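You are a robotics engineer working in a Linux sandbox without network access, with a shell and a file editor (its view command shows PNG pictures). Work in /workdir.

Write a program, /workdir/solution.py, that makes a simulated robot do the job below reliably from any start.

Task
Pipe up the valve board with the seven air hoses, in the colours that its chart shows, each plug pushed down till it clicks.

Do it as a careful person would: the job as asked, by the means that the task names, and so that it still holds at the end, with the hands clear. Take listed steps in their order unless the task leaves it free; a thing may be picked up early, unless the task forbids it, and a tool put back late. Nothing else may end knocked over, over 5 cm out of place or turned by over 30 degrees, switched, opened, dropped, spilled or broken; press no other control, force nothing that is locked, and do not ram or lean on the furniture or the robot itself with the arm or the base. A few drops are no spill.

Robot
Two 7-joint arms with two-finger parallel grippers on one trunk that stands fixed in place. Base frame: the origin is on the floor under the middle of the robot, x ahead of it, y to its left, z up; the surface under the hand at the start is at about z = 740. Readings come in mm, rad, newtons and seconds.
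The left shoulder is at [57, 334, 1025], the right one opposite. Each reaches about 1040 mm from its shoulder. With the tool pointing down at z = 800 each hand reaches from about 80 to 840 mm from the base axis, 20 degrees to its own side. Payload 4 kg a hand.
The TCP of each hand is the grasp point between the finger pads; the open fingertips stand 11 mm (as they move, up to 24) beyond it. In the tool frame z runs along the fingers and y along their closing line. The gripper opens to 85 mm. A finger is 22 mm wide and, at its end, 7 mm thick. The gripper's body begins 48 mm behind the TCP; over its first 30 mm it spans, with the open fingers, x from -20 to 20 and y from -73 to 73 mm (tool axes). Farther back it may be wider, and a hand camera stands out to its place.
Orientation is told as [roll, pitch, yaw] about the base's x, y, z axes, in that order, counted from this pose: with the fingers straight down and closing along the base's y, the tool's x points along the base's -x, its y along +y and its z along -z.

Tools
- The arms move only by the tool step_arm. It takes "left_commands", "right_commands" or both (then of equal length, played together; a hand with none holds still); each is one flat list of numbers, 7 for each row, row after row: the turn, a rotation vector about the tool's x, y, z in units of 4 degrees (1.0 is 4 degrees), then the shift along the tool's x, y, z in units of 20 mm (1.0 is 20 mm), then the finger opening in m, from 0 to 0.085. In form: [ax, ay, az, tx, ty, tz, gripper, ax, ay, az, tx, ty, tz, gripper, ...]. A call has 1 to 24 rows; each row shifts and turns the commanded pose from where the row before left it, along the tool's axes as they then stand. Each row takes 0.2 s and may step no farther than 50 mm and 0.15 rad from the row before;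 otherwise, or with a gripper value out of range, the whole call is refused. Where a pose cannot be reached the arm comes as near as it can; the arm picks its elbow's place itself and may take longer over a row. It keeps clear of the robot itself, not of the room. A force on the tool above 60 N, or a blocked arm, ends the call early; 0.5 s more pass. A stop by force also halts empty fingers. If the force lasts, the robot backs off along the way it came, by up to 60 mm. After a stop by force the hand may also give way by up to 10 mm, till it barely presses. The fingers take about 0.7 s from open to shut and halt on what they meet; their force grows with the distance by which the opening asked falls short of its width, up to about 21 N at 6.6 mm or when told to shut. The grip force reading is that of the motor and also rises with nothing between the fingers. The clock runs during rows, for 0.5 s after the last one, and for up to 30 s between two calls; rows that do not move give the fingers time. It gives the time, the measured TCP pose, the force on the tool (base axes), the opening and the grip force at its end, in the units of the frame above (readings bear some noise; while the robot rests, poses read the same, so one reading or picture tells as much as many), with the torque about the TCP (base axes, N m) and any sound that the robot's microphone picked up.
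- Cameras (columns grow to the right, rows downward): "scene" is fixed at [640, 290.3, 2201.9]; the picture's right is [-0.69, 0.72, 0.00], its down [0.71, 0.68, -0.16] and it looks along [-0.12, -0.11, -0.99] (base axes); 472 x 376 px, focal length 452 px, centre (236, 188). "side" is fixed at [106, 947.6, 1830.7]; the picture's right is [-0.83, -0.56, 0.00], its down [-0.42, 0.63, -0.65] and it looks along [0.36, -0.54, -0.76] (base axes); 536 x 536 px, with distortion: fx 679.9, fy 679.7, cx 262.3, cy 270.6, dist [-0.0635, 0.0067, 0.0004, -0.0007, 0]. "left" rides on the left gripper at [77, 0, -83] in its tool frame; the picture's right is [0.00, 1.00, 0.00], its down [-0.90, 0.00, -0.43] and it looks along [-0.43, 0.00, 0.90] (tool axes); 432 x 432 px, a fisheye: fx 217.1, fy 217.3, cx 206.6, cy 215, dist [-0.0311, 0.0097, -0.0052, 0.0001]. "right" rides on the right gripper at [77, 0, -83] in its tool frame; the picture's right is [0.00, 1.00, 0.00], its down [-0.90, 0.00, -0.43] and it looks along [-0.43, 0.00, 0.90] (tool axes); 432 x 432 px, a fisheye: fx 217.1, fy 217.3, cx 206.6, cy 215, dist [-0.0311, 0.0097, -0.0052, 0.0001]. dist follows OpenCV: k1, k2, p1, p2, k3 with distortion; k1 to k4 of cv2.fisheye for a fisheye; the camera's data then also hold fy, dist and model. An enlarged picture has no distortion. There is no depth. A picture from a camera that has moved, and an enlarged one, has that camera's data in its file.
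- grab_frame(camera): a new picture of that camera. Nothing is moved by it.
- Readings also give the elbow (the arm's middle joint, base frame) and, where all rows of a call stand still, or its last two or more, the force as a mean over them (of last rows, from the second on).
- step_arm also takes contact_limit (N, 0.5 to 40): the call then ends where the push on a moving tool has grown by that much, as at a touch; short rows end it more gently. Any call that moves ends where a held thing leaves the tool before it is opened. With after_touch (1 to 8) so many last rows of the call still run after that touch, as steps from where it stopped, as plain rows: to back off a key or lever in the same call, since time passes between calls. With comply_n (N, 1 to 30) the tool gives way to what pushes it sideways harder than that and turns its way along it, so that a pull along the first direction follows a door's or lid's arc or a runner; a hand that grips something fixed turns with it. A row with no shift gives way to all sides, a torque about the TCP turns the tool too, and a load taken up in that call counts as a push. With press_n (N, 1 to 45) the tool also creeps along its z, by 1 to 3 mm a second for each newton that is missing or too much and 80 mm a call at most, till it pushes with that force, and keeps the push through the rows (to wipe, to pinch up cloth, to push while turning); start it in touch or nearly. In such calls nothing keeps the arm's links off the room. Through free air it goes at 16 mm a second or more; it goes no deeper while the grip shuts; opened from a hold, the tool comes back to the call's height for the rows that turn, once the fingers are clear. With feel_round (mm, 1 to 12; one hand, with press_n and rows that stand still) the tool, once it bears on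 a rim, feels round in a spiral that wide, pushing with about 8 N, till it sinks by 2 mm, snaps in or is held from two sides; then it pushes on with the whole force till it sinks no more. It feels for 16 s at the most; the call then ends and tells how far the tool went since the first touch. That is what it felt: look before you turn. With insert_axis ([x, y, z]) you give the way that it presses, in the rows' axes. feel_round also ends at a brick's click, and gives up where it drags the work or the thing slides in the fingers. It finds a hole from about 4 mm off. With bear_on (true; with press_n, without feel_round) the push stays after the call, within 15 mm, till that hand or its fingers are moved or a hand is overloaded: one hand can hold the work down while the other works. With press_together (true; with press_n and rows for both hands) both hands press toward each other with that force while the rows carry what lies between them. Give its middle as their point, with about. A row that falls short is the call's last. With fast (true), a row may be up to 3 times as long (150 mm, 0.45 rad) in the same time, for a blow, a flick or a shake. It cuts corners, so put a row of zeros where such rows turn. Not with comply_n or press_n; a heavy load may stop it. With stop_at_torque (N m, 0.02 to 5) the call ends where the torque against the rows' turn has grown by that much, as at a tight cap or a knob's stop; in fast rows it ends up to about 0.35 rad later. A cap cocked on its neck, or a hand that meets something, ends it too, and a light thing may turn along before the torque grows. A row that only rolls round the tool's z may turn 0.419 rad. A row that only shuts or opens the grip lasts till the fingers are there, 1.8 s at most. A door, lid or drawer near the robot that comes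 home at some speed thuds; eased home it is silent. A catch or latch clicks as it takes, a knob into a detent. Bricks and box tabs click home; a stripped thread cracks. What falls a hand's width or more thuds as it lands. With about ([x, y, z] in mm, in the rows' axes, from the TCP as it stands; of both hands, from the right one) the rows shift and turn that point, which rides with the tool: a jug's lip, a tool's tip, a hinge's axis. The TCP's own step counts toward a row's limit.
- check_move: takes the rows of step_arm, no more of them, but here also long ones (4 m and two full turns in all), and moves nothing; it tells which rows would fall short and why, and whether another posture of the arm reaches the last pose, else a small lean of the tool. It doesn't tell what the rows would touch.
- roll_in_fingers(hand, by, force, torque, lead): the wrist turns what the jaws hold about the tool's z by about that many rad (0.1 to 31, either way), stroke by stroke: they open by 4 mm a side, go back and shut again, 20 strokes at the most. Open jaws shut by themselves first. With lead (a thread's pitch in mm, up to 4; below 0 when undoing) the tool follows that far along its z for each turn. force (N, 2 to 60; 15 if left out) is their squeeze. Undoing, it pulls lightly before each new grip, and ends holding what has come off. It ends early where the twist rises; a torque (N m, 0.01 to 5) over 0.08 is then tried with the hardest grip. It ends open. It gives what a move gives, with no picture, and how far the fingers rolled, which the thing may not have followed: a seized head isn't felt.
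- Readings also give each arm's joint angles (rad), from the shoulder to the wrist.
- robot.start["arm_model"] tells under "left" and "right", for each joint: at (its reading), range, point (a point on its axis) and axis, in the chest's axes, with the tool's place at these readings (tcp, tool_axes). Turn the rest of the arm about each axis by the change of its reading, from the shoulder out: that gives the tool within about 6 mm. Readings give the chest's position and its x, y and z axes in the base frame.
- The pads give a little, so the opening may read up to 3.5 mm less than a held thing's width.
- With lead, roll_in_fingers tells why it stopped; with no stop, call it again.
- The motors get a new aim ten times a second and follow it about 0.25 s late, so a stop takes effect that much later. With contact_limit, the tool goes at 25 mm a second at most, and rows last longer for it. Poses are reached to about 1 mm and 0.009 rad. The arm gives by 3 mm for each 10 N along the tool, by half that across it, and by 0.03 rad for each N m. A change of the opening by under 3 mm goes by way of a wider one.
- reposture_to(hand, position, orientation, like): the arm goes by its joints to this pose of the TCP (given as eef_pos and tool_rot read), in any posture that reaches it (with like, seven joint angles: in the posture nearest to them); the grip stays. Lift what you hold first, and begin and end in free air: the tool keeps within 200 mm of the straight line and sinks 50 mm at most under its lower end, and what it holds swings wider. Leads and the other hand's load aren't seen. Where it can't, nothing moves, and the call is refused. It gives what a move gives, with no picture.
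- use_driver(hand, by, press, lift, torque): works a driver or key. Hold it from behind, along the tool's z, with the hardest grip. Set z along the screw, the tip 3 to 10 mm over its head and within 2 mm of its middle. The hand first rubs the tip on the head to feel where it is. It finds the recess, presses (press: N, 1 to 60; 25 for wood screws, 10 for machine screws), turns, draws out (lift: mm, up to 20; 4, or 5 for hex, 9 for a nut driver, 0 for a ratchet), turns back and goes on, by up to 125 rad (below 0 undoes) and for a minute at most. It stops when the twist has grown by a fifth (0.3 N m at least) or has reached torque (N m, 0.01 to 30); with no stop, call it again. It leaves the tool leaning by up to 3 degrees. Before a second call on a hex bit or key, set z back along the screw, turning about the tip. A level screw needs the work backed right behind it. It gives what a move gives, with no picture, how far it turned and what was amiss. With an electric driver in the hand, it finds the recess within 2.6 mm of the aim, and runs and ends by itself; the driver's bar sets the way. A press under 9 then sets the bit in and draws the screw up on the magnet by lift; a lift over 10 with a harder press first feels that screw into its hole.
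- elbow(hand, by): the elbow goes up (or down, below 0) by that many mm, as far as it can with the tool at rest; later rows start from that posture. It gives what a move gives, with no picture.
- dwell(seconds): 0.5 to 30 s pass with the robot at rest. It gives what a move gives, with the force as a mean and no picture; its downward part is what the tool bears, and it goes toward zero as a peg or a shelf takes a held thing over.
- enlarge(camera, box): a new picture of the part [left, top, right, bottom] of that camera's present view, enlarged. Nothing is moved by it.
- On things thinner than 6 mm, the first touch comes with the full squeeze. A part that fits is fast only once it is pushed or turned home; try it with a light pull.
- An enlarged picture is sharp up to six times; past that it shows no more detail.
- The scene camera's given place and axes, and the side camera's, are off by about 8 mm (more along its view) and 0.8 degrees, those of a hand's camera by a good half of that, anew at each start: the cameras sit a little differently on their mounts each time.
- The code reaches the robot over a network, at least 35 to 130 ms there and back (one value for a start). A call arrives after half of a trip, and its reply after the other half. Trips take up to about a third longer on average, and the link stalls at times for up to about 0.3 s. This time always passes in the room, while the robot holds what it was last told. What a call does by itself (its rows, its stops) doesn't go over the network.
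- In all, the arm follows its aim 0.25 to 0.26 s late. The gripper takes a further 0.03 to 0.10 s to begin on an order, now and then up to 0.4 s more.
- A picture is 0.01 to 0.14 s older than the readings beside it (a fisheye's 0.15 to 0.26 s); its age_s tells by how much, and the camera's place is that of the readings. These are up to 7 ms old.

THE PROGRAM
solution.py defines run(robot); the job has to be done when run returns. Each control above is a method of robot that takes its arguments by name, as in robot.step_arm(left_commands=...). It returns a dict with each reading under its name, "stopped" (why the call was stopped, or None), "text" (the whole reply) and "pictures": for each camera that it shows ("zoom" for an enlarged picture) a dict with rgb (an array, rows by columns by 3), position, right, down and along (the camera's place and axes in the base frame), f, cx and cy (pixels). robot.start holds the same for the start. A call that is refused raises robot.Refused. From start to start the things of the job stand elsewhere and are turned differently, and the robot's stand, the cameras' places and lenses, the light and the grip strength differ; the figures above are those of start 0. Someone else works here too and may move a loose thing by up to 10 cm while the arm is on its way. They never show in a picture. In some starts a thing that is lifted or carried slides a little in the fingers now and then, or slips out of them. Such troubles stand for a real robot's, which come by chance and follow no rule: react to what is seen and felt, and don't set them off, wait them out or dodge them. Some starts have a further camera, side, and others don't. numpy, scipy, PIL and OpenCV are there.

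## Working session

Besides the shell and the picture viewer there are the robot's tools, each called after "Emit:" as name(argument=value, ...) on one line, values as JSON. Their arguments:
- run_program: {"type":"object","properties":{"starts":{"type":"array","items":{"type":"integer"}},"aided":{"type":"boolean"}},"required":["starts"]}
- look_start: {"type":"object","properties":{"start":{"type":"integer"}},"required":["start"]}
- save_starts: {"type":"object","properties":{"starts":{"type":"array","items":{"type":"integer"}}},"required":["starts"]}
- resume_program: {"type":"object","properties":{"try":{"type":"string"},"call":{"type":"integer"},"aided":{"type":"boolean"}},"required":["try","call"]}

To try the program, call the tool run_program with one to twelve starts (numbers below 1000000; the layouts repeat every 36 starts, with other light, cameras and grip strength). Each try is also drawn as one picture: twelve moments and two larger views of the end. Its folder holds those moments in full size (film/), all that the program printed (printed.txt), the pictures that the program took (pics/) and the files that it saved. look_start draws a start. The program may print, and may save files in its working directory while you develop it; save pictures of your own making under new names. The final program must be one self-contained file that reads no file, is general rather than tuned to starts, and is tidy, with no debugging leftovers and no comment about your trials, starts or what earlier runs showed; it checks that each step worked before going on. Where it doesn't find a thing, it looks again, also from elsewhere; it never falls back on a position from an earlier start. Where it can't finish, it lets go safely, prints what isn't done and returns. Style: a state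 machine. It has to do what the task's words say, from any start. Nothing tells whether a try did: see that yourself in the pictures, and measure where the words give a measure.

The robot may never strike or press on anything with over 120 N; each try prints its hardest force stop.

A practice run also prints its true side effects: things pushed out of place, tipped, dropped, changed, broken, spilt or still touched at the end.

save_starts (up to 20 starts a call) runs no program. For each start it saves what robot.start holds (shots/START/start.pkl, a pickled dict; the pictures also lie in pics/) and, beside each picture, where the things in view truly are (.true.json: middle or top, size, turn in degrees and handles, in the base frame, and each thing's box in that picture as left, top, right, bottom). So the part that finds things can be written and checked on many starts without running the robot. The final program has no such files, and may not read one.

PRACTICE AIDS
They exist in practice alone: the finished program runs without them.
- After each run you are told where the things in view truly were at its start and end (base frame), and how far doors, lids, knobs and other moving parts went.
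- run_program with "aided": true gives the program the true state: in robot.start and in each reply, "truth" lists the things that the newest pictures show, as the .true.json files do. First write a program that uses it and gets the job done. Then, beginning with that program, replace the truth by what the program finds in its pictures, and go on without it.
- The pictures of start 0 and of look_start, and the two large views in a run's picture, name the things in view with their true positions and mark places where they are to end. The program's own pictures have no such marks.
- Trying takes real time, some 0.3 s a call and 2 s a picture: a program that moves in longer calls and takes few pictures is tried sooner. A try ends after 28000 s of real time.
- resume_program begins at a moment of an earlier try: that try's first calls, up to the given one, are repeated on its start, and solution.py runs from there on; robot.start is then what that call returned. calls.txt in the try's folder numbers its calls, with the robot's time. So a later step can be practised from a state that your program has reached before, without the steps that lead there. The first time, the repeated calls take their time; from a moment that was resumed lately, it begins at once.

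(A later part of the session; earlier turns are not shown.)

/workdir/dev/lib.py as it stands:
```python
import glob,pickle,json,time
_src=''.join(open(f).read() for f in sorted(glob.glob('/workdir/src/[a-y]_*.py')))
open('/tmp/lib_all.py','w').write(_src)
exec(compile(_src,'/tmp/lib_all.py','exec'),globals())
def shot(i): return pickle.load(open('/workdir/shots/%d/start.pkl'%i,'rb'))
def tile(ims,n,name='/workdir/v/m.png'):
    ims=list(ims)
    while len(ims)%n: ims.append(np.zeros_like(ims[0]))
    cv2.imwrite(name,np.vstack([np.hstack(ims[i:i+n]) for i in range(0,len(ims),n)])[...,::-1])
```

Emit:
run_program(starts=[1,3,7,13,25,26], aided=true)

```text
start 1: the program ran to its end; ended at 19 s after 24 calls; force stops 0; side effects: none; picture: runs/012_start1/film.png
truly, at the start (base frame, mm): red air hose middle [514.0, 475.0, 743.0]; red hose plug middle [520.0, 362.0, 746.0], turned -168.0 degrees; red hose plug middle [559.0, 371.0, 746.0], turned 14.0 degrees; blue air hose middle [630.0, 452.0, 743.0]; blue hose plug middle [605.0, 341.0, 746.0], turned 177.0 degrees; blue hose plug middle [645.0, 340.0, 746.0], turned -2.0 degrees; blue air hose middle [575.0, -256.0, 743.0]; blue hose plug middle [567.0, -142.0, 746.0], turned 173.0 degrees; blue hose plug middle [607.0, -147.0, 746.0], turned -6.0 degrees; blue air hose middle [765.0, 468.0, 744.0]; blue hose plug middle [772.0, 360.0, 746.0], turned 15.0 degrees; blue hose plug middle [805.0, 358.0, 746.0], turned 12.0 degrees; white air hose middle [511.0, -273.0, 743.0]; white hose plug middle [493.0, -161.0, 746.0], turned 179.0 degrees; white hose plug middle [533.0, -161.0, 746.0], turned 178.0 degrees; white air hose middle [714.0, 506.0, 744.0]
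truly, at the end (base frame, mm): red air hose middle [514.0, 475.0, 743.0]; red hose plug middle [520.0, 362.0, 746.0], turned -168.0 degrees; red hose plug middle [559.0, 371.0, 746.0], turned 14.0 degrees; blue air hose middle [630.0, 452.0, 743.0]; blue hose plug middle [605.0, 341.0, 746.0], turned 177.0 degrees; blue hose plug middle [645.0, 340.0, 746.0], turned -2.0 degrees; blue air hose middle [575.0, -256.0, 743.0]; blue hose plug middle [567.0, -142.0, 746.0], turned 173.0 degrees; blue hose plug middle [607.0, -147.0, 746.0], turned -6.0 degrees; blue air hose middle [765.0, 468.0, 744.0]; blue hose plug middle [772.0, 360.0, 746.0], turned 15.0 degrees; blue hose plug middle [805.0, 358.0, 746.0], turned 12.0 degrees; white air hose middle [511.0, -273.0, 743.0]; white hose plug middle [493.0, -161.0, 746.0], turned 179.0 degrees; white hose plug middle [533.0, -161.0, 746.0], turned 178.0 degrees; white air hose middle [714.0, 506.0, 744.0]
rs': [[483.0, 541.0, 742.0], [515.0, 384.0, 746.0], [554.0, 393.0, 746.0], [513.0, 550.0, 742.0]], 'top_z': 746.0}, {'name': 'red hose plug', 'centre': [520.0, 362.0, 746.0], 'size': [13.0, 13.0, 47.0], 'yaw': -168.0, 'tilt': 90, 'foot_top_z': [740.0, 753.0]}, {'name': 'red hose plug', 'centre': [559.0, 371.0, 746.0], 'size': [13.0, 13.0, 47.0], 'yaw': 14.0, 'tilt': 90, 'foot_top_z': [740.0, 753.0]}, {'name': 'blue air hose', 'centre': [630.0, 452.0, 743.0], 'corners': [[606.0, 364.0, 746.0], [646.0, 362.0, 746.0], [648.0, 523.0, 742.0], [620.0, 529.0, 742.0]], 'top_z': 746.0}, {'name': 'blue hose plug', 'centre': [605.0, 341.0, 746.0], 'size': [13.0, 13.0, 47.0], 'yaw': 177.0, 'tilt': 90, 'foot_top_z': [740.0, 753.0]}, {'name': 'blue hose plug', 'centre': [645.0, 340.0, 746.0], 'size': [13.0, 13.0, 47.0], 'yaw': -2.0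, 'tilt': 90, 'foot_top_z': [740.0, 753.0]}, {'name': 'blue air hose', 'centre': [575.0, -256.0, 743.0], 'corners': [[551.0, -327.0, 742.0], [582.0, -336.0, 742.0], [605.0, -169.0, 746.0], [565.0, -165.0, 746.0]], 'top_z': 746.0}, {'name': 'blue hose plug', 'centre': [567.0, -142.0, 746.0], 'size': [13.0, 13.0, 47.0], 'yaw': 173.0, 'tilt': 90, 'foot_top_z': [740.0, 753.0]}, {'name': 'blue hose plug', 'centre': [607.0, -147.0, 746.0], 'size': [13.0, 13.0, 47.0], 'yaw': -6.0, 'tilt': 90, 'foot_top_z': [740.0, 753.0]}, {'name': 'blue air hose', 'centre': [765.0, 468.0, 744.0], 'corners': [[739.0, 540.0, 743.0], [766.0, 382.0, 746.0], [801.0, 380.0, 746.0], [767.0, 542.0, 742.0]], 'top_z': 746.0}, {'name': 'blue hose plug', 'centre': [772.0, 360.0, 746.0], 'size': [13.0, 13.0, 47.0], 'yaw': 15.0, 'tilt': 90, 'foot_top_z': [739.0, 754.0]}, {'name': 'blue hose plug', 'centre': [805.0, 358.0, 746.0], 'size': [13.0, 13.0, 47.0], 'yaw': 12.0, 'tilt': 90, 'foot_top_z': [740.0, 753.0]}, {'name': 'white air hose', 'centre': [511.0, -273.0, 743.0], 'corners': [[492.0, -183.0, 746.0], [496.0, -348.0, 742.0], [527.0, -348.0, 742.0], [532.0, -184.0, 746.0]], 'top_z': 746.0}, {'name': 'white hose plug', 'centre': [493.0, -161.0, 746.0], 'size': [13.0, 13.0, 47.0], 'yaw': 179.0, 'tilt': 90, 'foot_top_z': [740.0, 753.0]}, {'name': 'white hose plug', 'centre': [533.0, -161.0, 746.0], 'size': [13.0, 13.0, 47.0], 'yaw': 178.0, 'tilt': 90, 'foot_top_z': [740.0, 753.0]}, {'name': 'white air hose', 'centre': [714.0, 506.0, 744.0], 'corners': [[684.0, 414.0, 746.0], [719.0, 423.0, 746.0], [731.0, 580.0, 747.0], [702.0, 581.0, 743.0]], 'top_z': 748.0}], 'pictures': {}}

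start 3: the program ran to its end; ended at 28 s after 24 calls; force stops 0; side effects: none; picture: runs/012_start3/film.png
truly, at the start (base frame, mm): red air hose middle [393.0, 251.0, 743.0]; red hose plug middle [413.0, 140.0, 746.0], turned -161.0 degrees; red hose plug middle [450.0, 153.0, 746.0], turned 20.0 degrees; blue air hose middle [539.0, 287.0, 743.0]; blue hose plug middle [501.0, 180.0, 746.0], turned 170.0 degrees; blue hose plug middle [540.0, 173.0, 746.0], turned -9.0 degrees; blue air hose middle [569.0, -469.0, 743.0]; blue hose plug middle [527.0, -363.0, 746.0], turned -169.0 degrees; blue hose plug middle [566.0, -355.0, 746.0], turned 12.0 degrees; blue air hose middle [672.0, 273.0, 743.0]; blue hose plug middle [675.0, 159.0, 746.0], turned -168.0 degrees; blue hose plug middle [714.0, 168.0, 746.0], turned -169.0 degrees; white air hose middle [470.0, -433.0, 743.0]; white hose plug middle [403.0, -340.0, 746.0], turned -155.0 degrees; white hose plug middle [439.0, -323.0, 746.0], turned -155.0 degrees; white air hose middle [611.0, 318.0, 743.0]
truly, at the end (base frame, mm): red air hose middle [393.0, 251.0, 743.0]; red hose plug middle [413.0, 140.0, 746.0], turned -161.0 degrees; red hose plug middle [450.0, 153.0, 746.0], turned 20.0 degrees; blue air hose middle [539.0, 287.0, 743.0]; blue hose plug middle [501.0, 180.0, 746.0], turned 170.0 degrees; blue hose plug middle [540.0, 173.0, 746.0], turned -9.0 degrees; blue air hose middle [569.0, -469.0, 743.0]; blue hose plug middle [527.0, -363.0, 746.0], turned -169.0 degrees; blue hose plug middle [566.0, -355.0, 746.0], turned 12.0 degrees; blue air hose middle [672.0, 273.0, 743.0]; blue hose plug middle [675.0, 159.0, 746.0], turned -168.0 degrees; blue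 hose plug middle [714.0, 168.0, 746.0], turned -169.0 degrees; white air hose middle [470.0, -433.0, 743.0]; white hose plug middle [403.0, -340.0, 746.0], turned -155.0 degrees; white hose plug middle [439.0, -323.0, 746.0], turned -155.0 degrees; white air hose middle [611.0, 318.0, 743.0]
355.0, 313.0, 742.0], [405.0, 161.0, 746.0], [442.0, 174.0, 746.0], [383.0, 325.0, 742.0]], 'top_z': 746.0}, {'name': 'red hose plug', 'centre': [413.0, 140.0, 746.0], 'size': [13.0, 13.0, 47.0], 'yaw': -161.0, 'tilt': 90, 'foot_top_z': [740.0, 753.0]}, {'name': 'red hose plug', 'centre': [450.0, 153.0, 746.0], 'size': [13.0, 13.0, 47.0], 'yaw': 20.0, 'tilt': 90, 'foot_top_z': [740.0, 753.0]}, {'name': 'blue air hose', 'centre': [539.0, 287.0, 743.0], 'corners': [[504.0, 202.0, 746.0], [544.0, 195.0, 746.0], [566.0, 355.0, 742.0], [540.0, 364.0, 742.0]], 'top_z': 746.0}, {'name': 'blue hose plug', 'centre': [501.0, 180.0, 746.0], 'size': [13.0, 13.0, 47.0], 'yaw': 170.0, 'tilt': 90, 'foot_top_z': [740.0, 753.0]}, {'name': 'blue hose plug', 'centre': [540.0, 173.0, 746.0], 'size': [13.0, 13.0, 47.0], 'yaw': -9.0, 'tilt': 90, 'foot_top_z': [740.0, 753.0]}, {'name': 'blue air hose', 'centre': [569.0, -469.0, 743.0], 'corners': [[531.0, -385.0, 746.0], [567.0, -544.0, 742.0], [600.0, -543.0, 742.0], [570.0, -377.0, 746.0]], 'top_z': 746.0}, {'name': 'blue hose plug', 'centre': [527.0, -363.0, 746.0], 'size': [13.0, 13.0, 47.0], 'yaw': -169.0, 'tilt': 90, 'foot_top_z': [740.0, 753.0]}, {'name': 'blue hose plug', 'centre': [566.0, -355.0, 746.0], 'size': [13.0, 13.0, 47.0], 'yaw': 12.0, 'tilt': 90, 'foot_top_z': [740.0, 753.0]}, {'name': 'blue air hose', 'centre': [672.0, 273.0, 743.0], 'corners': [[644.0, 345.0, 742.0], [670.0, 181.0, 746.0], [709.0, 190.0, 746.0], [672.0, 346.0, 742.0]],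 'top_z': 746.0}, {'name': 'blue hose plug', 'centre': [675.0, 159.0, 746.0], 'size': [13.0, 13.0, 47.0], 'yaw': -168.0, 'tilt': 90, 'foot_top_z': [740.0, 753.0]}, {'name': 'blue hose plug', 'centre': [714.0, 168.0, 746.0], 'size': [13.0, 13.0, 47.0], 'yaw': -169.0, 'tilt': 90, 'foot_top_z': [740.0, 753.0]}, {'name': 'white air hose', 'centre': [470.0, -433.0, 743.0], 'corners': [[413.0, -361.0, 746.0], [490.0, -506.0, 742.0], [518.0, -492.0, 742.0], [449.0, -344.0, 746.0]], 'top_z': 746.0}, {'name': 'white hose plug', 'centre': [403.0, -340.0, 746.0], 'size': [13.0, 13.0, 47.0], 'yaw': -155.0, 'tilt': 90, 'foot_top_z': [740.0, 753.0]}, {'name': 'white hose plug', 'centre': [439.0, -323.0, 746.0], 'size': [13.0, 13.0, 47.0], 'yaw': -155.0, 'tilt': 90, 'foot_top_z': [740.0, 753.0]}, {'name': 'white air hose', 'centre': [611.0, 318.0, 743.0], 'corners': [[580.0, 232.0, 746.0], [620.0, 226.0, 746.0], [631.0, 394.0, 742.0], [603.0, 393.0, 742.0]], 'top_z': 746.0}], 'pictures': {}}

start 7: the program ran to its end; ended at 28 s after 24 calls; force stops 0; side effects: none; picture: runs/012_start7/film.png
truly, at the start (base frame, mm): red air hose middle [308.0, 390.0, 743.0]; red hose plug middle [333.0, 280.0, 746.0], turned -157.0 degrees; red hose plug middle [370.0, 295.0, 746.0], turned -157.0 degrees; blue air hose middle [505.0, 421.0, 745.0]; blue hose plug middle [450.0, 323.0, 746.0], turned -23.0 degrees; blue hose plug middle [479.0, 311.0, 746.0], turned -20.0 degrees; blue air hose middle [533.0, -282.0, 743.0]; blue hose plug middle [483.0, -180.0, 746.0], turned -164.0 degrees; blue hose plug middle [521.0, -169.0, 746.0], turned 16.0 degrees; blue air hose middle [623.0, 460.0, 743.0]; blue hose plug middle [605.0, 348.0, 746.0], turned -180.0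 degrees; blue hose plug middle [645.0, 349.0, 746.0], turned 1.0 degrees; white air hose middle [348.0, -307.0, 743.0]; white hose plug middle [344.0, -193.0, 746.0], turned 171.0 degrees; white hose plug middle [384.0, -199.0, 746.0], turned 171.0 degrees; white air hose middle [526.0, 451.0, 745.0]
truly, at the end (base frame, mm): red air hose middle [308.0, 390.0, 743.0]; red hose plug middle [333.0, 280.0, 746.0], turned -157.0 degrees; red hose plug middle [370.0, 295.0, 746.0], turned -157.0 degrees; blue air hose middle [505.0, 421.0, 745.0]; blue hose plug middle [450.0, 323.0, 746.0], turned -23.0 degrees; blue hose plug middle [479.0, 311.0, 746.0], turned -20.0 degrees; blue air hose middle [533.0, -282.0, 743.0]; blue hose plug middle [483.0, -180.0, 746.0], turned -164.0 degrees; blue hose plug middle [521.0, -169.0, 746.0], turned 16.0 degrees; blue air hose middle [623.0, 460.0, 743.0]; blue hose plug middle [605.0, 348.0, 746.0], turned -180.0 degrees; blue hose plug middle [645.0, 349.0, 746.0], turned 1.0 degrees; white air hose middle [348.0, -307.0, 743.0]; white hose plug middle [344.0, -193.0, 746.0], turned 171.0 degrees; white hose plug middle [384.0, -199.0, 746.0], turned 171.0 degrees; white air hose middle [526.0, 451.0, 745.0]
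[[266.0, 450.0, 741.0], [324.0, 300.0, 746.0], [361.0, 316.0, 746.0], [294.0, 464.0, 742.0]], 'top_z': 746.0}, {'name': 'red hose plug', 'centre': [333.0, 280.0, 746.0], 'size': [13.0, 13.0, 47.0], 'yaw': -157.0, 'tilt': 90, 'foot_top_z': [740.0, 753.0]}, {'name': 'red hose plug', 'centre': [370.0, 295.0, 746.0], 'size': [13.0, 13.0, 47.0], 'yaw': -157.0, 'tilt': 90, 'foot_top_z': [740.0, 753.0]}, {'name': 'blue air hose', 'centre': [505.0, 421.0, 745.0], 'corners': [[458.0, 344.0, 746.0], [487.0, 332.0, 746.0], [546.0, 482.0, 745.0], [523.0, 496.0, 751.0]], 'top_z': 751.0}, {'name': 'blue hose plug', 'centre': [450.0, 323.0, 746.0], 'size': [13.0, 13.0, 47.0], 'yaw': -23.0, 'tilt': 90, 'foot_top_z': [738.0, 754.0]}, {'name': 'blue hose plug', 'centre': [479.0, 311.0, 746.0], 'size': [13.0, 13.0, 47.0], 'yaw': -20.0, 'tilt': 90, 'foot_top_z': [738.0, 754.0]}, {'name': 'blue air hose', 'centre': [533.0, -282.0, 743.0], 'corners': [[489.0, -201.0, 746.0], [537.0, -357.0, 742.0], [569.0, -353.0, 742.0], [527.0, -190.0, 746.0]], 'top_z': 746.0}, {'name': 'blue hose plug', 'centre': [483.0, -180.0, 746.0], 'size': [13.0, 13.0, 47.0], 'yaw': -164.0, 'tilt': 90, 'foot_top_z': [740.0, 753.0]}, {'name': 'blue hose plug', 'centre': [521.0, -169.0, 746.0], 'size': [13.0, 13.0, 47.0], 'yaw': 16.0, 'tilt': 90, 'foot_top_z': [740.0, 753.0]}, {'name': 'blue air hose', 'centre': [623.0, 460.0, 743.0], 'corners': [[609.0, 537.0, 742.0], [604.0, 371.0, 746.0], [644.0, 371.0, 746.0], [637.0, 532.0, 742.0]], 'top_z': 746.0}, {'name': 'blue hose plug', 'centre': [605.0, 348.0, 746.0], 'size': [13.0, 13.0, 47.0], 'yaw': -180.0, 'tilt': 90, 'foot_top_z': [740.0, 753.0]}, {'name': 'blue hose plug', 'centre': [645.0, 349.0, 746.0], 'size': [13.0, 13.0, 47.0], 'yaw': 1.0, 'tilt': 90, 'foot_top_z':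 [740.0, 753.0]}, {'name': 'white air hose', 'centre': [348.0, -307.0, 743.0], 'corners': [[324.0, -380.0, 742.0], [355.0, -383.0, 742.0], [381.0, -222.0, 746.0], [341.0, -216.0, 746.0]], 'top_z': 746.0}, {'name': 'white hose plug', 'centre': [344.0, -193.0, 746.0], 'size': [13.0, 13.0, 47.0], 'yaw': 171.0, 'tilt': 90, 'foot_top_z': [740.0, 753.0]}, {'name': 'white hose plug', 'centre': [384.0, -199.0, 746.0], 'size': [13.0, 13.0, 47.0], 'yaw': 171.0, 'tilt': 90, 'foot_top_z': [740.0, 753.0]}, {'name': 'white air hose', 'centre': [526.0, 451.0, 745.0], 'corners': [[487.0, 518.0, 742.0], [533.0, 357.0, 747.0], [568.0, 374.0, 746.0], [512.0, 527.0, 743.0]], 'top_z': 747.0}], 'pictures': {}}

start 13: the program ran to its end; ended at 29 s after 24 calls; force stops 0; side effects: none; picture: runs/012_start13/film.png
truly, at the start (base frame, mm): red air hose middle [461.0, 444.0, 743.0]; red hose plug middle [420.0, 338.0, 746.0], turned 169.0 degrees; red hose plug middle [460.0, 330.0, 746.0], turned -10.0 degrees; blue air hose middle [527.0, 450.0, 743.0]; blue hose plug middle [500.0, 340.0, 746.0], turned 176.0 degrees; blue hose plug middle [540.0, 337.0, 746.0], turned -3.0 degrees; blue air hose middle [441.0, -293.0, 744.0]; blue hose plug middle [476.0, -185.0, 746.0], turned 150.0 degrees; blue hose plug middle [518.0, -206.0, 746.0], turned 149.0 degrees; blue air hose middle [650.0, 424.0, 744.0]; blue hose plug middle [667.0, 315.0, 746.0], turned 18.0 degrees; blue hose plug middle [703.0, 320.0, 746.0], turned 20.0 degrees; white air hose middle [418.0, -316.0, 744.0]; white hose plug middle [387.0, -200.0, 746.0], turned -168.0 degrees; white hose plug middle [420.0, -210.0, 747.0], turned -155.0 degrees; white air hose middle [595.0, 420.0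, 743.0]
truly, at the end (base frame, mm): red air hose middle [461.0, 444.0, 743.0]; red hose plug middle [420.0, 338.0, 746.0], turned 169.0 degrees; red hose plug middle [460.0, 330.0, 746.0], turned -10.0 degrees; blue air hose middle [527.0, 450.0, 743.0]; blue hose plug middle [500.0, 340.0, 746.0], turned 176.0 degrees; blue hose plug middle [540.0, 337.0, 746.0], turned -3.0 degrees; blue air hose middle [441.0, -293.0, 744.0]; blue hose plug middle [476.0, -185.0, 746.0], turned 150.0 degrees; blue hose plug middle [518.0, -206.0, 746.0], turned 149.0 degrees; blue air hose middle [650.0, 424.0, 744.0]; blue hose plug middle [667.0, 315.0, 746.0], turned 18.0 degrees; blue hose plug middle [703.0, 320.0, 746.0], turned 20.0 degrees; white air hose middle [418.0, -316.0, 744.0]; white hose plug middle [387.0, -200.0, 746.0], turned -168.0 degrees; white hose plug middle [420.0, -210.0, 747.0], turned -155.0 degrees; white air hose middle [595.0, 420.0, 743.0]
: [[425.0, 360.0, 746.0], [464.0, 352.0, 746.0], [490.0, 512.0, 742.0], [459.0, 517.0, 742.0]], 'top_z': 746.0}, {'name': 'red hose plug', 'centre': [420.0, 338.0, 746.0], 'size': [13.0, 13.0, 47.0], 'yaw': 169.0, 'tilt': 90, 'foot_top_z': [740.0, 753.0]}, {'name': 'red hose plug', 'centre': [460.0, 330.0, 746.0], 'size': [13.0, 13.0, 47.0], 'yaw': -10.0, 'tilt': 90, 'foot_top_z': [740.0, 753.0]}, {'name': 'blue air hose', 'centre': [527.0, 450.0, 743.0], 'corners': [[502.0, 362.0, 746.0], [541.0, 360.0, 746.0], [547.0, 521.0, 742.0], [519.0, 527.0, 742.0]], 'top_z': 746.0}, {'name': 'blue hose plug', 'centre': [500.0, 340.0, 746.0], 'size': [13.0, 13.0, 47.0], 'yaw': 176.0, 'tilt': 90, 'foot_top_z': [740.0, 753.0]}, {'name': 'blue hose plug', 'centre': [540.0, 337.0, 746.0], 'size': [13.0, 13.0, 47.0], 'yaw':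 -3.0, 'tilt': 90, 'foot_top_z': [740.0, 753.0]}, {'name': 'blue air hose', 'centre': [441.0, -293.0, 744.0], 'corners': [[391.0, -349.0, 744.0], [417.0, -368.0, 742.0], [506.0, -225.0, 746.0], [465.0, -205.0, 746.0]], 'top_z': 746.0}, {'name': 'blue hose plug', 'centre': [476.0, -185.0, 746.0], 'size': [13.0, 13.0, 47.0], 'yaw': 150.0, 'tilt': 90, 'foot_top_z': [740.0, 753.0]}, {'name': 'blue hose plug', 'centre': [518.0, -206.0, 746.0], 'size': [13.0, 13.0, 47.0], 'yaw': 149.0, 'tilt': 90, 'foot_top_z': [739.0, 753.0]}, {'name': 'blue air hose', 'centre': [650.0, 424.0, 744.0], 'corners': [[616.0, 492.0, 746.0], [660.0, 337.0, 746.0], [696.0, 341.0, 746.0], [643.0, 497.0, 743.0]], 'top_z': 746.0}, {'name': 'blue hose plug', 'centre': [667.0, 315.0, 746.0], 'size': [13.0, 13.0, 47.0], 'yaw': 18.0, 'tilt': 90, 'foot_top_z': [739.0, 754.0]}, {'name': 'blue hose plug', 'centre': [703.0, 320.0, 746.0], 'size': [13.0, 13.0, 47.0], 'yaw': 20.0, 'tilt': 90, 'foot_top_z': [739.0, 754.0]}, {'name': 'white air hose', 'centre': [418.0, -316.0, 744.0], 'corners': [[392.0, -222.0, 746.0], [407.0, -391.0, 747.0], [438.0, -389.0, 743.0], [425.0, -232.0, 747.0]], 'top_z': 748.0}, {'name': 'white hose plug', 'centre': [387.0, -200.0, 746.0], 'size': [13.0, 13.0, 47.0], 'yaw': -168.0, 'tilt': 90, 'foot_top_z': [738.0, 754.0]}, {'name': 'white hose plug', 'centre': [420.0, -210.0, 747.0], 'size': [13.0, 13.0, 47.0], 'yaw': -155.0, 'tilt': 88, 'foot_top_z': [738.0, 755.0]}, {'name': 'white air hose', 'centre': [595.0, 420.0, 743.0], 'corners': [[573.0, 330.0, 746.0], [610.0, 331.0, 746.0], [610.0, 495.0, 742.0], [583.0, 497.0, 742.0]], 'top_z': 746.0}], 'pictures': {}}

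start 25: the program ran to its end; ended at 29 s after 24 calls; force stops 0; side effects: none; picture: runs/012_start25/film.png
truly, at the start (base frame, mm): red air hose middle [410.0, 266.0, 743.0]; red hose plug middle [366.0, 163.0, 746.0], turned -14.0 degrees; red hose plug middle [404.0, 152.0, 746.0], turned -11.0 degrees; blue air hose middle [472.0, 312.0, 743.0]; blue hose plug middle [447.0, 201.0, 746.0], turned -1.0 degrees; blue hose plug middle [487.0, 200.0, 746.0], turned 177.0 degrees; blue air hose middle [487.0, -446.0, 743.0]; blue hose plug middle [501.0, -333.0, 746.0], turned 162.0 degrees; blue hose plug middle [539.0, -345.0, 746.0], turned -17.0 degrees; blue air hose middle [646.0, 294.0, 743.0]; blue hose plug middle [615.0, 185.0, 746.0], turned 174.0 degrees; blue hose plug middle [655.0, 181.0, 746.0], turned -5.0 degrees; white air hose middle [367.0, -444.0, 743.0]; white hose plug middle [342.0, -333.0, 746.0], turned -178.0 degrees; white hose plug middle [382.0, -331.0, 746.0], turned -178.0 degrees; white air hose middle [575.0, 298.0, 743.0]
truly, at the end (base frame, mm): red air hose middle [410.0, 266.0, 743.0]; red hose plug middle [366.0, 163.0, 746.0], turned -14.0 degrees; red hose plug middle [404.0, 152.0, 746.0], turned -11.0 degrees; blue air hose middle [472.0, 312.0, 743.0]; blue hose plug middle [447.0, 201.0, 746.0], turned -1.0 degrees; blue hose plug middle [487.0, 200.0, 746.0], turned 177.0 degrees; blue air hose middle [487.0, -446.0, 743.0]; blue hose plug middle [501.0, -333.0, 746.0], turned 162.0 degrees; blue hose plug middle [539.0, -345.0, 746.0], turned -17.0 degrees; blue air hose middle [646.0, 294.0, 743.0]; blue hose plug middle [615.0, 185.0, 746.0], turned 174.0 degrees; blue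 hose plug middle [655.0, 181.0, 746.0], turned -5.0 degrees; white air hose middle [367.0, -444.0, 743.0]; white hose plug middle [342.0, -333.0, 746.0], turned -178.0 degrees; white hose plug middle [382.0, -331.0, 746.0], turned -178.0 degrees; white air hose middle [575.0, 298.0, 743.0]
 [[371.0, 185.0, 746.0], [409.0, 174.0, 746.0], [442.0, 333.0, 742.0], [412.0, 340.0, 742.0]], 'top_z': 746.0}, {'name': 'red hose plug', 'centre': [366.0, 163.0, 746.0], 'size': [13.0, 13.0, 47.0], 'yaw': -14.0, 'tilt': 90, 'foot_top_z': [740.0, 753.0]}, {'name': 'red hose plug', 'centre': [404.0, 152.0, 746.0], 'size': [13.0, 13.0, 47.0], 'yaw': -11.0, 'tilt': 90, 'foot_top_z': [740.0, 753.0]}, {'name': 'blue air hose', 'centre': [472.0, 312.0, 743.0], 'corners': [[447.0, 224.0, 746.0], [487.0, 222.0, 746.0], [490.0, 383.0, 742.0], [462.0, 389.0, 742.0]], 'top_z': 746.0}, {'name': 'blue hose plug', 'centre': [447.0, 201.0, 746.0], 'size': [13.0, 13.0, 47.0], 'yaw': -1.0, 'tilt': 90, 'foot_top_z': [740.0, 753.0]}, {'name': 'blue hose plug', 'centre': [487.0, 200.0, 746.0], 'size': [13.0, 13.0, 47.0], 'yaw': 177.0, 'tilt': 90, 'foot_top_z': [740.0, 753.0]}, {'name': 'blue air hose', 'centre': [487.0, -446.0, 743.0], 'corners': [[449.0, -511.0, 742.0], [478.0, -526.0, 742.0], [532.0, -367.0, 746.0], [494.0, -355.0, 746.0]], 'top_z': 746.0}, {'name': 'blue hose plug', 'centre': [501.0, -333.0, 746.0], 'size': [13.0, 13.0, 47.0], 'yaw': 162.0, 'tilt': 90, 'foot_top_z': [740.0, 753.0]}, {'name': 'blue hose plug', 'centre': [539.0, -345.0, 746.0], 'size': [13.0, 13.0, 47.0], 'yaw': -17.0, 'tilt': 90, 'foot_top_z': [740.0, 753.0]}, {'name': 'blue air hose', 'centre': [646.0, 294.0, 743.0], 'corners': [[618.0, 207.0, 746.0], [657.0, 203.0, 746.0], [668.0, 364.0, 742.0], [641.0, 371.0, 742.0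]], 'top_z': 746.0}, {'name': 'blue hose plug', 'centre': [615.0, 185.0, 746.0], 'size': [13.0, 13.0, 47.0], 'yaw': 174.0, 'tilt': 90, 'foot_top_z': [740.0, 753.0]}, {'name': 'blue hose plug', 'centre': [655.0, 181.0, 746.0], 'size': [13.0, 13.0, 47.0], 'yaw': -5.0, 'tilt': 90, 'foot_top_z': [740.0, 753.0]}, {'name': 'white air hose', 'centre': [367.0, -444.0, 743.0], 'corners': [[343.0, -356.0, 746.0], [358.0, -520.0, 742.0], [389.0, -518.0, 742.0], [383.0, -354.0, 746.0]], 'top_z': 746.0}, {'name': 'white hose plug', 'centre': [342.0, -333.0, 746.0], 'size': [13.0, 13.0, 47.0], 'yaw': -178.0, 'tilt': 90, 'foot_top_z': [740.0, 753.0]}, {'name': 'white hose plug', 'centre': [382.0, -331.0, 746.0], 'size': [13.0, 13.0, 47.0], 'yaw': -178.0, 'tilt': 90, 'foot_top_z': [740.0, 753.0]}, {'name': 'white air hose', 'centre': [575.0, 298.0, 743.0], 'corners': [[535.0, 215.0, 746.0], [574.0, 206.0, 746.0], [602.0, 371.0, 742.0], [575.0, 373.0, 742.0]], 'top_z': 746.0}], 'pictures': {}}

start 26: the program ran to its end; ended at 20 s after 24 calls; force stops 0; side effects: none; picture: runs/012_start26/film.png
truly, at the start (base frame, mm): red air hose middle [519.0, 430.0, 745.0]; red hose plug middle [459.0, 330.0, 746.0], turned 147.0 degrees; red hose plug middle [488.0, 334.0, 748.0], turned -50.0 degrees; blue air hose middle [549.0, 449.0, 744.0]; blue hose plug middle [536.0, 343.0, 746.0], turned 6.0 degrees; blue hose plug middle [570.0, 332.0, 746.0], turned 2.0 degrees; blue air hose middle [644.0, -278.0, 743.0]; blue hose plug middle [595.0, -175.0, 746.0], turned -165.0 degrees; blue hose plug middle [633.0, -164.0, 746.0], turned 16.0 degrees; blue air hose middle [724.0, 441.0, 743.0]; blue hose plug middle [700.0, 330.0, 746.0], turned 177.0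 degrees; blue hose plug middle [740.0, 328.0, 746.0], turned -2.0 degrees; white air hose middle [491.0, -327.0, 743.0]; white hose plug middle [475.0, -214.0, 746.0], turned 178.0 degrees; white hose plug middle [515.0, -216.0, 746.0], turned 178.0 degrees; white air hose middle [633.0, 465.0, 743.0]
truly, at the end (base frame, mm): red air hose middle [519.0, 430.0, 745.0]; red hose plug middle [459.0, 330.0, 746.0], turned 147.0 degrees; red hose plug middle [488.0, 334.0, 748.0], turned -50.0 degrees; blue air hose middle [549.0, 449.0, 744.0]; blue hose plug middle [536.0, 343.0, 746.0], turned 6.0 degrees; blue hose plug middle [570.0, 332.0, 746.0], turned 2.0 degrees; blue air hose middle [644.0, -278.0, 743.0]; blue hose plug middle [595.0, -175.0, 746.0], turned -165.0 degrees; blue hose plug middle [633.0, -164.0, 746.0], turned 16.0 degrees; blue air hose middle [724.0, 441.0, 743.0]; blue hose plug middle [700.0, 330.0, 746.0], turned 177.0 degrees; blue hose plug middle [740.0, 328.0, 746.0], turned -2.0 degrees; white air hose middle [491.0, -327.0, 743.0]; white hose plug middle [475.0, -214.0, 746.0], turned 178.0 degrees; white hose plug middle [515.0, -216.0, 746.0], turned 178.0 degrees; white air hose middle [633.0, 465.0, 743.0]
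ers': [[471.0, 349.0, 747.0], [471.0, 349.0, 747.0], [568.0, 482.0, 742.0], [543.0, 500.0, 742.0]], 'top_z': 750.0}, {'name': 'red hose plug', 'centre': [459.0, 330.0, 746.0], 'size': [13.0, 13.0, 47.0], 'yaw': 147.0, 'tilt': 90, 'foot_top_z': [740.0, 753.0]}, {'name': 'red hose plug', 'centre': [488.0, 334.0, 748.0], 'size': [13.0, 13.0, 47.0], 'yaw': -50.0, 'tilt': 94, 'foot_top_z': [739.0, 756.0]}, {'name': 'blue air hose', 'centre': [549.0, 449.0, 744.0], 'corners': [[539.0, 525.0, 745.0], [533.0, 365.0, 746.0], [570.0, 355.0, 746.0], [563.0, 523.0, 743.0]], 'top_z': 746.0}, {'name': 'blue hose plug', 'centre': [536.0, 343.0, 746.0], 'size': [13.0, 13.0, 47.0], 'yaw': 6.0, 'tilt': 90, 'foot_top_z': [739.0, 754.0]}, {'name': 'blue hose plug', 'centre': [570.0, 332.0, 746.0], 'size': [13.0, 13.0, 47.0], 'yaw': 2.0, 'tilt': 90, 'foot_top_z': [739.0, 754.0]}, {'name': 'blue air hose', 'centre': [644.0, -278.0, 743.0], 'corners': [[601.0, -196.0, 746.0], [647.0, -352.0, 742.0], [679.0, -350.0, 742.0], [639.0, -186.0, 746.0]], 'top_z': 746.0}, {'name': 'blue hose plug', 'centre': [595.0, -175.0, 746.0], 'size': [13.0, 13.0, 47.0], 'yaw': -165.0, 'tilt': 90, 'foot_top_z': [740.0, 753.0]}, {'name': 'blue hose plug', 'centre': [633.0, -164.0, 746.0], 'size': [13.0, 13.0, 47.0], 'yaw': 16.0, 'tilt': 90, 'foot_top_z': [740.0, 753.0]}, {'name': 'blue air hose', 'centre': [724.0, 441.0, 743.0], 'corners': [[700.0, 352.0, 746.0], [740.0, 351.0, 746.0], [742.0, 512.0, 742.0], [714.0, 518.0, 742.0]], 'top_z': 746.0}, {'name': 'blue hose plug', 'centre': [700.0, 330.0, 746.0], 'size': [13.0, 13.0, 47.0], 'yaw': 177.0, 'tilt': 90, 'foot_top_z': [740.0, 753.0]}, {'name': 'blue hose plug', 'centre': [740.0, 328.0, 746.0], 'size': [13.0, 13.0, 47.0], 'yaw': -2.0, 'tilt': 90, 'foot_top_z':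 [740.0, 753.0]}, {'name': 'white air hose', 'centre': [491.0, -327.0, 743.0], 'corners': [[474.0, -237.0, 746.0], [475.0, -402.0, 742.0], [506.0, -402.0, 742.0], [514.0, -238.0, 746.0]], 'top_z': 746.0}, {'name': 'white hose plug', 'centre': [475.0, -214.0, 746.0], 'size': [13.0, 13.0, 47.0], 'yaw': 178.0, 'tilt': 90, 'foot_top_z': [740.0, 753.0]}, {'name': 'white hose plug', 'centre': [515.0, -216.0, 746.0], 'size': [13.0, 13.0, 47.0], 'yaw': 178.0, 'tilt': 90, 'foot_top_z': [740.0, 753.0]}, {'name': 'white air hose', 'centre': [633.0, 465.0, 743.0], 'corners': [[611.0, 537.0, 742.0], [620.0, 375.0, 746.0], [660.0, 378.0, 746.0], [637.0, 544.0, 742.0]], 'top_z': 746.0}], 'pictures': {}}
```

```bash
ls -la --time-style=full-iso /workdir/runs/*/printed.txt | tail -6
```

```text
-rw-r--r-- 1 agent agent  5148 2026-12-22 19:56:28.766800259 +0000 /workdir/runs/012_start1/printed.txt
-rw-r--r-- 1 agent agent  4890 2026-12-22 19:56:10.771148773 +0000 /workdir/runs/012_start13/printed.txt
-rw-r--r-- 1 agent agent  4896 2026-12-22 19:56:08.645960747 +0000 /workdir/runs/012_start25/printed.txt
-rw-r--r-- 1 agent agent  5142 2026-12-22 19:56:28.814827251 +0000 /workdir/runs/012_start26/printed.txt
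-rw-r--r-- 1 agent agent  4902 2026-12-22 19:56:03.611562905 +0000 /workdir/runs/012_start3/printed.txt
-rw-r--r-- 1 agent agent  4894 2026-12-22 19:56:09.135001075 +0000 /workdir/runs/012_start7/printed.txt
```

```bash
cd /workdir/runs; cut -c1-420 012_start1/printed.txt; grep -h -E "^(left|right|holes)" 012_start{3,7,13,25,26}/printed.txt | tr '\n' ' '; grep -h False 012*/printed.txt | cut -c1-200
```

```text
  2.5    1 True l [646. 442. 960.   0.   0.   0.] err [0.4 2.2 1.6 0.  0.  0. ] elbow [-368.  154. 1280.] [ 0.2  0.9  1.   1.  -0.7  1.6 -2.5]
  2.5    1 True r [ 646. -218.  960.    0.    0.    0.] err [ 0.4 -0.6 -0.4  0.   0.1  0. ] elbow [-392. -461. 1313.] [-0.   0.8 -0.6  1.   0.4  1.4  2.7]
  5.5    4 True l [666. 132. 940.   0.   0.   0.] err [ 1.   1.   0.3  0.  -0.1  0. ] elbow [-403.    2. 1233.] [ 0.7  1.   1.1  0.8 -0.9  1.6 -3.1]
holes 14
  7.8    5 False l [665. 132. 939.   0.   1.   5.] err [0. 0. 0. 0. 0. 0.] elbow [-383.  -29. 1155.] [ 0.7  1.2  1.7  0.8 -1.4  1.9 -3.1]
holes 13
  9.0    7 False l [665. 132. 938.   0.   1.   5.] err [0. 0. 0. 0. 0. 0.] elbow [-374.  -31. 1142.] [ 0.7  1.3  1.8  0.8 -1.5  1.9 -3.1]
holes 13
left [754.22 104.01  -1.08] -0.227 [ 80.48  -7.16 -88.02] [-0.0039  0.0007  0.0013] 0.7
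 10.2    8 False l [663. 136. 938.  -0.   1.   6.] err [0. 0. 0. 0. 0. 0.] elbow [-381.  -33. 1144.] [ 0.7  1.3  1.8  0.8 -1.5  1.9 -3.1]
 12.5   11 False r [613.  39. 944.  -0.   0.   0.] err [0. 0. 0. 0. 0. 0.] elbow [-371. -288. 1244.] [ 0.5  1.  -0.5  0.6  0.4  1.6  2.4]
holes 6
 14.8   13 False r [618.  45. 939.   0.   3. -12.] err [0. 0. 0. 0. 0. 0.] elbow [-377. -249. 1225.] [ 0.6  1.1 -0.1  0.4  0.1  1.7  2.3]
holes 10
 16.4   15 False r [605.  60. 939.   1.   3. -33.] err [0. 0. 0. 0. 0. 0.] elbow [-395. -255. 1246.] [ 0.6  1.  -0.1  0.6  0.   1.6  2. ]
holes 7
right [ 7.5478e+02  1.0594e+02 -7.4000e-01] -2.616 [ 78.28   4.62 -84.26] [0.0025 0.0035 0.0455] 0.49
 19.1   17 True r [ 646. -218.  960.    0.    0.  -90.] err [-4.3 -9.9  5.5 -0.6 -1.1 -3.2] elbow [-418. -373. 1333.] [ 0.3  0.7  0.2  1.  -0.1  1.4  1.4]
left hand would fall short: row 1, 2, 3, 4 (row 1: joint 7 at its end (1 is at the shoulder); short by 9.0 mm and 0.07 rad; no clear posture reaches the last pose from here; it does with the tool turned by [-0.017, -0.279, 0.436] rad about the base axes)
left hand would fall short: row 2, 3, 4, 5, 6, 7 (row 2: joint 7 at its end (1 is at the shoulder); short by 40.0 mm and 0.576 rad; no clear posture reaches the last pose from here; it does with the tool turned by [0.122, -0.367, -0.349] rad about the base axes)
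{'stopped': None, 'text': 'left hand would fall short: row 1, 2, 3, 4 (row 1: joint 7 at its end (1 is at the shoulder); short by 6.0 mm and 0.052 rad; another posture of the arm reaches the last pose)', 'left hand would fall short': 'row 1, 2, 3, 4 (row 1: joint 7 at its end (1 is at the shoulder); short by 6.0 mm and 0.052 rad; another posture of the arm reaches the last pose)', 'truth': [{'name': 'red air hose', '
holes 14 holes 9 holes 8 left [653.78 -91.16  -1.18] -0.48 [ 83.32  -2.79 -81.53] [-0.0025  0.0114  0.011 ] 0.64 holes 13 holes 10 holes 10 right [653.93 -89.49   0.71] 0.108 [ 73.15   5.76 -81.04] [-0.0029  0.0035  0.0002] 0.77 left hand would fall short: row 3 (row 3: joint 4 at its end (1 is at the shoulder); short by 39.0 mm and 0.14 rad; no clear posture reaches the last pose from here; it does with the tool turned by [0.0, -0.262, 0.454] rad about the base axes) left hand would fall short: row 4 (row 4: joint 6 at its end (1 is at the shoulder); short by 15.0 mm and 0.314 rad; no clear posture reaches the last pose from here; it does with the tool turned by [0.052, -0.209, -0.157] rad about the base axes) holes 13 holes 10 holes 12 left [6.0406e+02 6.0200e+01 5.4000e-01] 0.002 [ 70.92   4.06 -78.47] [0.0005 0.0033 0.0012] 0.61 holes 10 holes 10 holes 12 right [603.61  59.37   4.79] -0.053 [ 72.75  -1.7  -83.72] [ 0.004   0.0057 -0.0021] 0.62 left hand would fall short: row 3 (row 3: joint 4 at its end (1 is at the shoulder); short by 45.0 mm and 0.14 rad; no clear posture reaches the last pose from here; it does with the tool turned by [0.0, -0.262, 0.454] rad about the base axes) left hand would fall short: row 4 (row 4: joint 6 at its end (1 is at the shoulder); short by 12.0 mm and 0.227 rad; no clear posture reaches the last pose from here; it does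 with the tool turned by [0.052, -0.209, -0.157] rad about the base axes) holes 12 holes 10 holes 13 left [654.27  60.07   0.9 ] -0.046 [ 75.48  -2.11 -79.09] [ 0.0021 -0.0041 -0.0012] 0.68 holes 12 holes 11 holes 14 right [654.23  60.84  -1.37] 0.076 [ 74.28   0.77 -80.97] [ 0.0071 -0.0093  0.0141] 0.94 left hand would fall short: row 3 (row 3: joint 4 at its end (1 is at the shoulder); short by 47.0 mm and 0.157 rad; no clear posture reaches the last pose from here; it does with the tool turned by [0.0, -0.262, 0.454] rad about the base axes) left hand would fall short: row 4 (row 4: joint 6 at its end (1 is at the shoulder); short by 16.0 mm and 0.279 rad; no clear posture reaches the last pose from here; it does with the tool turned by [0.052, -0.209, -0.157] rad about the base axes) holes 13 holes 10 holes 13 left [603.16 -89.07   4.02] 0.106 [ 82.48   3.5  -87.81] [-0.0087  0.004  -0.0112] 0.62 holes 14 holes 12 holes 14 right [603.46 -89.44   1.83] 0.364 [ 77.04  -0.2  -83.27] [-0.0065  0.009   0.0012] 0.62 left hand would fall short: row 3 (row 3: joint 4 at its end (1 is at the shoulder); short by 39.0 mm and 0.122 rad; no clear posture reaches the last pose from here; it does with the tool turned by [0.0, -0.262, 0.454] rad about the base axes) left hand would fall short: row 4 (row 4: joint 6 at its end (1 is at the shoulder); short by 12.0 mm and 0.279 rad; no clear posture reaches the last pose from here; it does with the tool turned by [0.052, -0.209, -0.157] rad about the base axes) holes 14 holes 13 holes 13 left [711.74  47.18   0.92] 0.062 [ 71.63 -11.52 -82.98] [-0.0004  0.0083 -0.0045] 0.87 holes 14 holes 13 holes 14 right [704.5   59.67  -1.65] -0.48 [ 75.71   1.74 -85.16] [0.0066 0.002  0.0047] 0.85 left hand would fall short: row 1, 2, 3, 4 (row 1: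 joint 6, 7 at its end (1 is at the shoulder); short by 10.0 mm and 0.07 rad; no clear posture reaches the last pose from here; it does with the tool turned by [-0.017, -0.279, 0.454] rad about the base axes) left hand would fall short: row 1, 2, 3, 4, 5, 6, 7 (row 1: joint 6, 7 at its end (1 is at the shoulder); short by 3.0 mm and 0.052 rad; no clear posture reaches the last pose from here; it does with the tool turned by [0.122, -0.367, -0.349] rad about the base axes)   7.8    5 False l [665. 132. 939.   0.   1.   5.] err [0. 0. 0. 0. 0. 0.] elbow [-383.  -29. 1155.] [ 0.7  1.2  1.7  0.8 -1.4  1.9 -3.1]
  9.0    7 False l [665. 132. 938.   0.   1.   5.] err [0. 0. 0. 0. 0. 0.] elbow [-374.  -31. 1142.] [ 0.7  1.3  1.8  0.8 -1.5  1.9 -3.1]
 10.2    8 False l [663. 136. 938.  -0.   1.   6.] err [0. 0. 0. 0. 0. 0.] elbow [-381.  -33. 1144.] [ 0.7  1.3  1.8  0.8 -1.5  1.9 -3.1]
 12.5   11 False r [613.  39. 944.  -0.   0.   0.] err [0. 0. 0. 0. 0. 0.] elbow [-371. -288. 1244.] [ 0.5  1.  -0.5  0.6  0.4  1.6  2.4]
 14.8   13 False r [618.  45. 939.   0.   3. -12.] err [0. 0. 0. 0. 0. 0.] elbow [-377. -249. 1225.] [ 0.6  1.1 -0.1  0.4  0.1  1.7  2.3]
 16.4   15 False r [605.  60. 939.   1.   3. -33.] err [0. 0. 0. 0. 0. 0.] elbow [-395. -255. 1246.] [ 0.6  1.  -0.1  0.6  0.   1.6  2. ]
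  6.7    6 False l [612.  80. 939.   0.   1.   5.] err [0. 0. 0. 0. 0. 0.] elbow [-383.  -32. 1162.] [ 0.9  1.2  1.7  1.  -1.3  1.9 -3.1]
  8.6    7 False l [611.  80. 938.  -0.   1.   6.] err [0. 0. 0. 0. 0. 0.] elbow [-373.  -36. 1122.] [ 0.9  1.3  1.9  1.  -1.5  2.  -3.1]
  9.8    9 False l [609.  88. 938.   0.   1.   8.] err [0. 0. 0. 0. 0. 0.] elbow [-364.  -34. 1109.] [ 0.9  1.3  2.   1.  -1.6  2.1 -3.1]
 12.1   12 False r [616. -35. 944.   1.  -0.  -1.] err [0. 0. 0. 0. 0. 0.] elbow [-318. -316. 1281.] [ 0.2  0.9 -0.7  0.9  0.5  1.5  2.4]
 13.1   13 False r [616. -34. 945.   1.  -0.  -2.] err [0. 0. 0. 0. 0. 0.] elbow [-319. -316. 1282.] [ 0.2  0.9 -0.7  0.9  0.5  1.5  2.4]
 17.4   16 False r [579.  -6. 942.   3.   0. -48.] err [0. 0. 0. 0. 0. 0.] elbow [-250. -356. 1170.] [ 0.1  1.2 -1.6  1.   1.3  1.8  1.1]
```

```bash
cd /workdir/dev; python3 - <<'E'
from lib import *
np.set_printoptions(linewidth=200,suppress=True)
for i in range(0,36,2):
    s=shot(i); print(i,np.round(s['left_joint angles'],1),np.round(s['left_elbow']),np.round(s['right_joint angles'],1),np.round(s['right_elbow']),np.round(s['chest position']))
E
cut -c1-200 ../runs/012_start7/printed.txt | grep elbow
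```

```text
0 [-0.6  0.4 -1.1  1.5  0.4  1.4  2.7] [ 190.  427. 1412.] [ 0.3  0.4 -0.4  1.4  0.1  1.4  2.5] [ 206. -294. 1418.] [  -0.   -0. 1025.]
2 [-0.3  0.5 -0.9  1.4  0.4  1.5  2.5] [ 243.  396. 1397.] [-0.1  0.6 -0.8  1.3  0.4  1.4  2.5] [ 279. -359. 1383.] [  -0.   -0. 1025.]
4 [-0.3  0.4 -1.1  1.5  0.4  1.5  2.4] [ 213.  382. 1417.] [-0.7  0.5 -1.3  1.4  0.5  1.6  2.6] [ 203. -458. 1400.] [  -0.    0. 1025.]
6 [-0.1  0.4 -0.5  1.5  0.2  1.4  2.7] [ 211.  358. 1417.] [ 0.1  0.4 -0.6  1.4  0.2  1.4  2.4] [ 213. -328. 1415.] [   0.   -0. 1025.]
8 [-0.1  0.2 -0.6  1.5  0.1  1.5  2.6] [ 158.  345. 1435.] [-0.7  0.6 -1.3  1.5  0.6  1.5  2.5] [ 233. -476. 1380.] [  -0.   -0. 1025.]
10 [-0.2  0.5 -0.8  1.4  0.3  1.4  2.6] [ 244.  385. 1402.] [-0.4  0.5 -1.   1.5  0.5  1.3  2.5] [ 254. -418. 1388.] [  -0.    0. 1025.]
12 [ 0.1  0.3 -0.5  1.4  0.2  1.4  2.5] [ 196.  318. 1424.] [-0.6  0.6 -1.2  1.6  0.6  1.4  2.4] [ 254. -464. 1376.] [  -0.    0. 1025.]
14 [-0.6  0.4 -1.   1.5  0.3  1.5  2.7] [ 190.  424. 1412.] [-0.1  0.3 -0.8  1.5  0.2  1.4  2.5] [ 183. -354. 1424.] [  -0.   -0. 1025.]
16 [ 0.3  0.4 -0.4  1.3  0.1  1.5  2.5] [ 213.  280. 1413.] [-0.7  0.6 -1.4  1.6  0.6  1.5  2.4] [ 242. -496. 1366.] [  -0.   -0. 1025.]
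18 [ 2.3 -0.7  1.5  1.6  0.7  1.6  2.3] [ 260.  520. 1343.] [-0.2  0.5 -0.8  1.3  0.4  1.4  2.5] [ 255. -372. 1393.] [  -0.    0. 1025.]
20 [-0.5  0.4 -0.8  1.5  0.3  1.4  2.7] [ 189.  404. 1418.] [ 0.2  0.4 -0.5  1.3  0.2  1.4  2.4] [ 212. -301. 1415.] [   0.   -0. 1025.]
22 [-0.6  0.3 -1.3  1.5  0.3  1.5  2.5] [ 164.  414. 1425.] [ 0.3  0.4 -0.4  1.2  0.2  1.5  2.5] [ 210. -295. 1415.] [  -0.    0. 1025.]
24 [ 0.1  0.3 -0.5  1.5  0.2  1.4  2.5] [ 194.  318. 1423.] [-0.6  0.6 -1.3  1.6  0.5  1.4  2.5] [ 236. -467. 1380.] [   0.   -0. 1025.]
26 [ 0.7  0.5  1.1  1.4 -0.4  1.5 -2.7] [ 232.  204. 1389.] [-0.1  0.5 -0.8  1.3  0.4  1.4  2.5] [ 274. -362. 1389.] [   0.   -0. 1025.]
28 [-0.2  0.4 -0.7  1.4  0.3  1.4  2.6] [ 233.  367. 1406.] [-0.2  0.5 -0.8  1.4  0.4  1.4  2.5] [ 269. -372. 1388.] [   0.    0. 1025.]
30 [-0.3  0.4 -0.8  1.4  0.3  1.4  2.6] [ 224.  385. 1408.] [ 0.1  0.4 -0.6  1.5  0.2  1.4  2.4] [ 217. -323. 1416.] [   0.   -0. 1025.]
32 [-0.6  0.5 -1.5  1.5  0.5  1.6  2.3] [ 197.  447. 1402.] [-0.4  0.6 -1.1  1.5  0.5  1.4  2.4] [ 259. -424. 1383.] [  -0.   -0. 1025.]
34 [-0.   0.2 -0.5  1.4  0.1  1.5  2.6] [ 160.  340. 1434.] [-0.6  0.4 -1.3  1.5  0.3  1.5  2.4] [ 180. -414. 1419.] [  -0.    0. 1025.]
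  2.0    1 True l [490. 390. 960.   0.   0.   0.] err [ 0.1  0.  -0.4 -0.1  0.1  0. ] elbow [-387.  417. 1387.] [-0.7  0.5 -0.9  1.7  0.4  1.2  2.9]
  2.0    1 True r [ 490. -270.  960.    0.    0.    0.] err [ 1.2 -1.4 -1.3  0.1  0.1  0. ] elbow [-364. -456. 1402.] [-0.3  0.5 -0.7  1.7  0.3  1.1  2.7]
  4.5    4 True l [510.  80. 940.   0.   0.   0.] err [ 1.5  0.7 -0.4  0.1  0.   0. ] elbow [-270.  259. 1349.] [ 0.1  0.7 -0.8  1.4  0.5  1.2  2.2]
  7.9    6 True l [490.  80. 920.   0.  20.  90.] err [ 0.4  0.3  0.2  0.2 -0.1  0.2] elbow [-317.  290. 1381.] [-0.1  0.6 -0.6  1.7 -0.   0.8  1.2]
 11.3    9 True l [430.  80. 930.   0.   5. 180.] err [ 0.  -0.1  0.6  0.2 -0.   0.2] elbow [-408.  178. 1415.] [ 0.7  0.4  0.   1.8  0.   0.9 -0.6]
 14.9   12 True l [490. 390. 960.   0.   0.  90.] err [0.5 0.1 0.1 0.1 0.3 0.1] elbow [-386.  318. 1413.] [-0.3  0.4 -0.2  1.7  0.1  1.1  1.6]
 17.6   17 True r [510.  40. 940.   0.   0.   0.] err [-0.1 -0.6  0.5 -0.1  0.   0. ] elbow [-264. -277. 1319.] [ 0.4  0.8 -0.6  1.1  0.4  1.3  2.2]
 21.0   20 True r [490.  40. 920.   0.  20. -90.] err [ 0.8 -0.4  0.1 -0.1  0.1 -0. ] elbow [-303. -320. 1365.] [ 0.3  0.6 -0.4  1.5 -0.1  0.8  1. ]
 24.4   23 True r [ 430.   40.  930.    0.    5. -180.] err [-0.8 -0.4 -0.3  0.  -0.1 -0.1] elbow [-407. -204. 1378.] [ 1.   0.6  0.3  1.5 -0.1  1.  -0.7]
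 28.0   26 True r [ 490. -270.  960.    0.    0.  -90.] err [ 1.1  0.6 -0.6  0.   0.4  0.2] elbow [-380. -379. 1414.] [ 0.1  0.4 -0.   1.7  0.   1.1  1.4]
```

```bash
cd /workdir/dev; cat > t3.py <<'E'
from lib import *
ims=[]
for st in (7,26):
    log=pickle.load(open('../runs/012_start%d/log.pkl'%st,'rb'))
    P=[list(r['pictures'].values())[0]['rgb'] for n,k,r in log if n in('grab_frame','enlarge')]
    ims+=[P[0],P[4],P[5],P[10]] if st==7 else [P[0],P[6],P[10],P[11]]
tile(ims,4)
E
python3 t3.py
```

```text
(no output)
```

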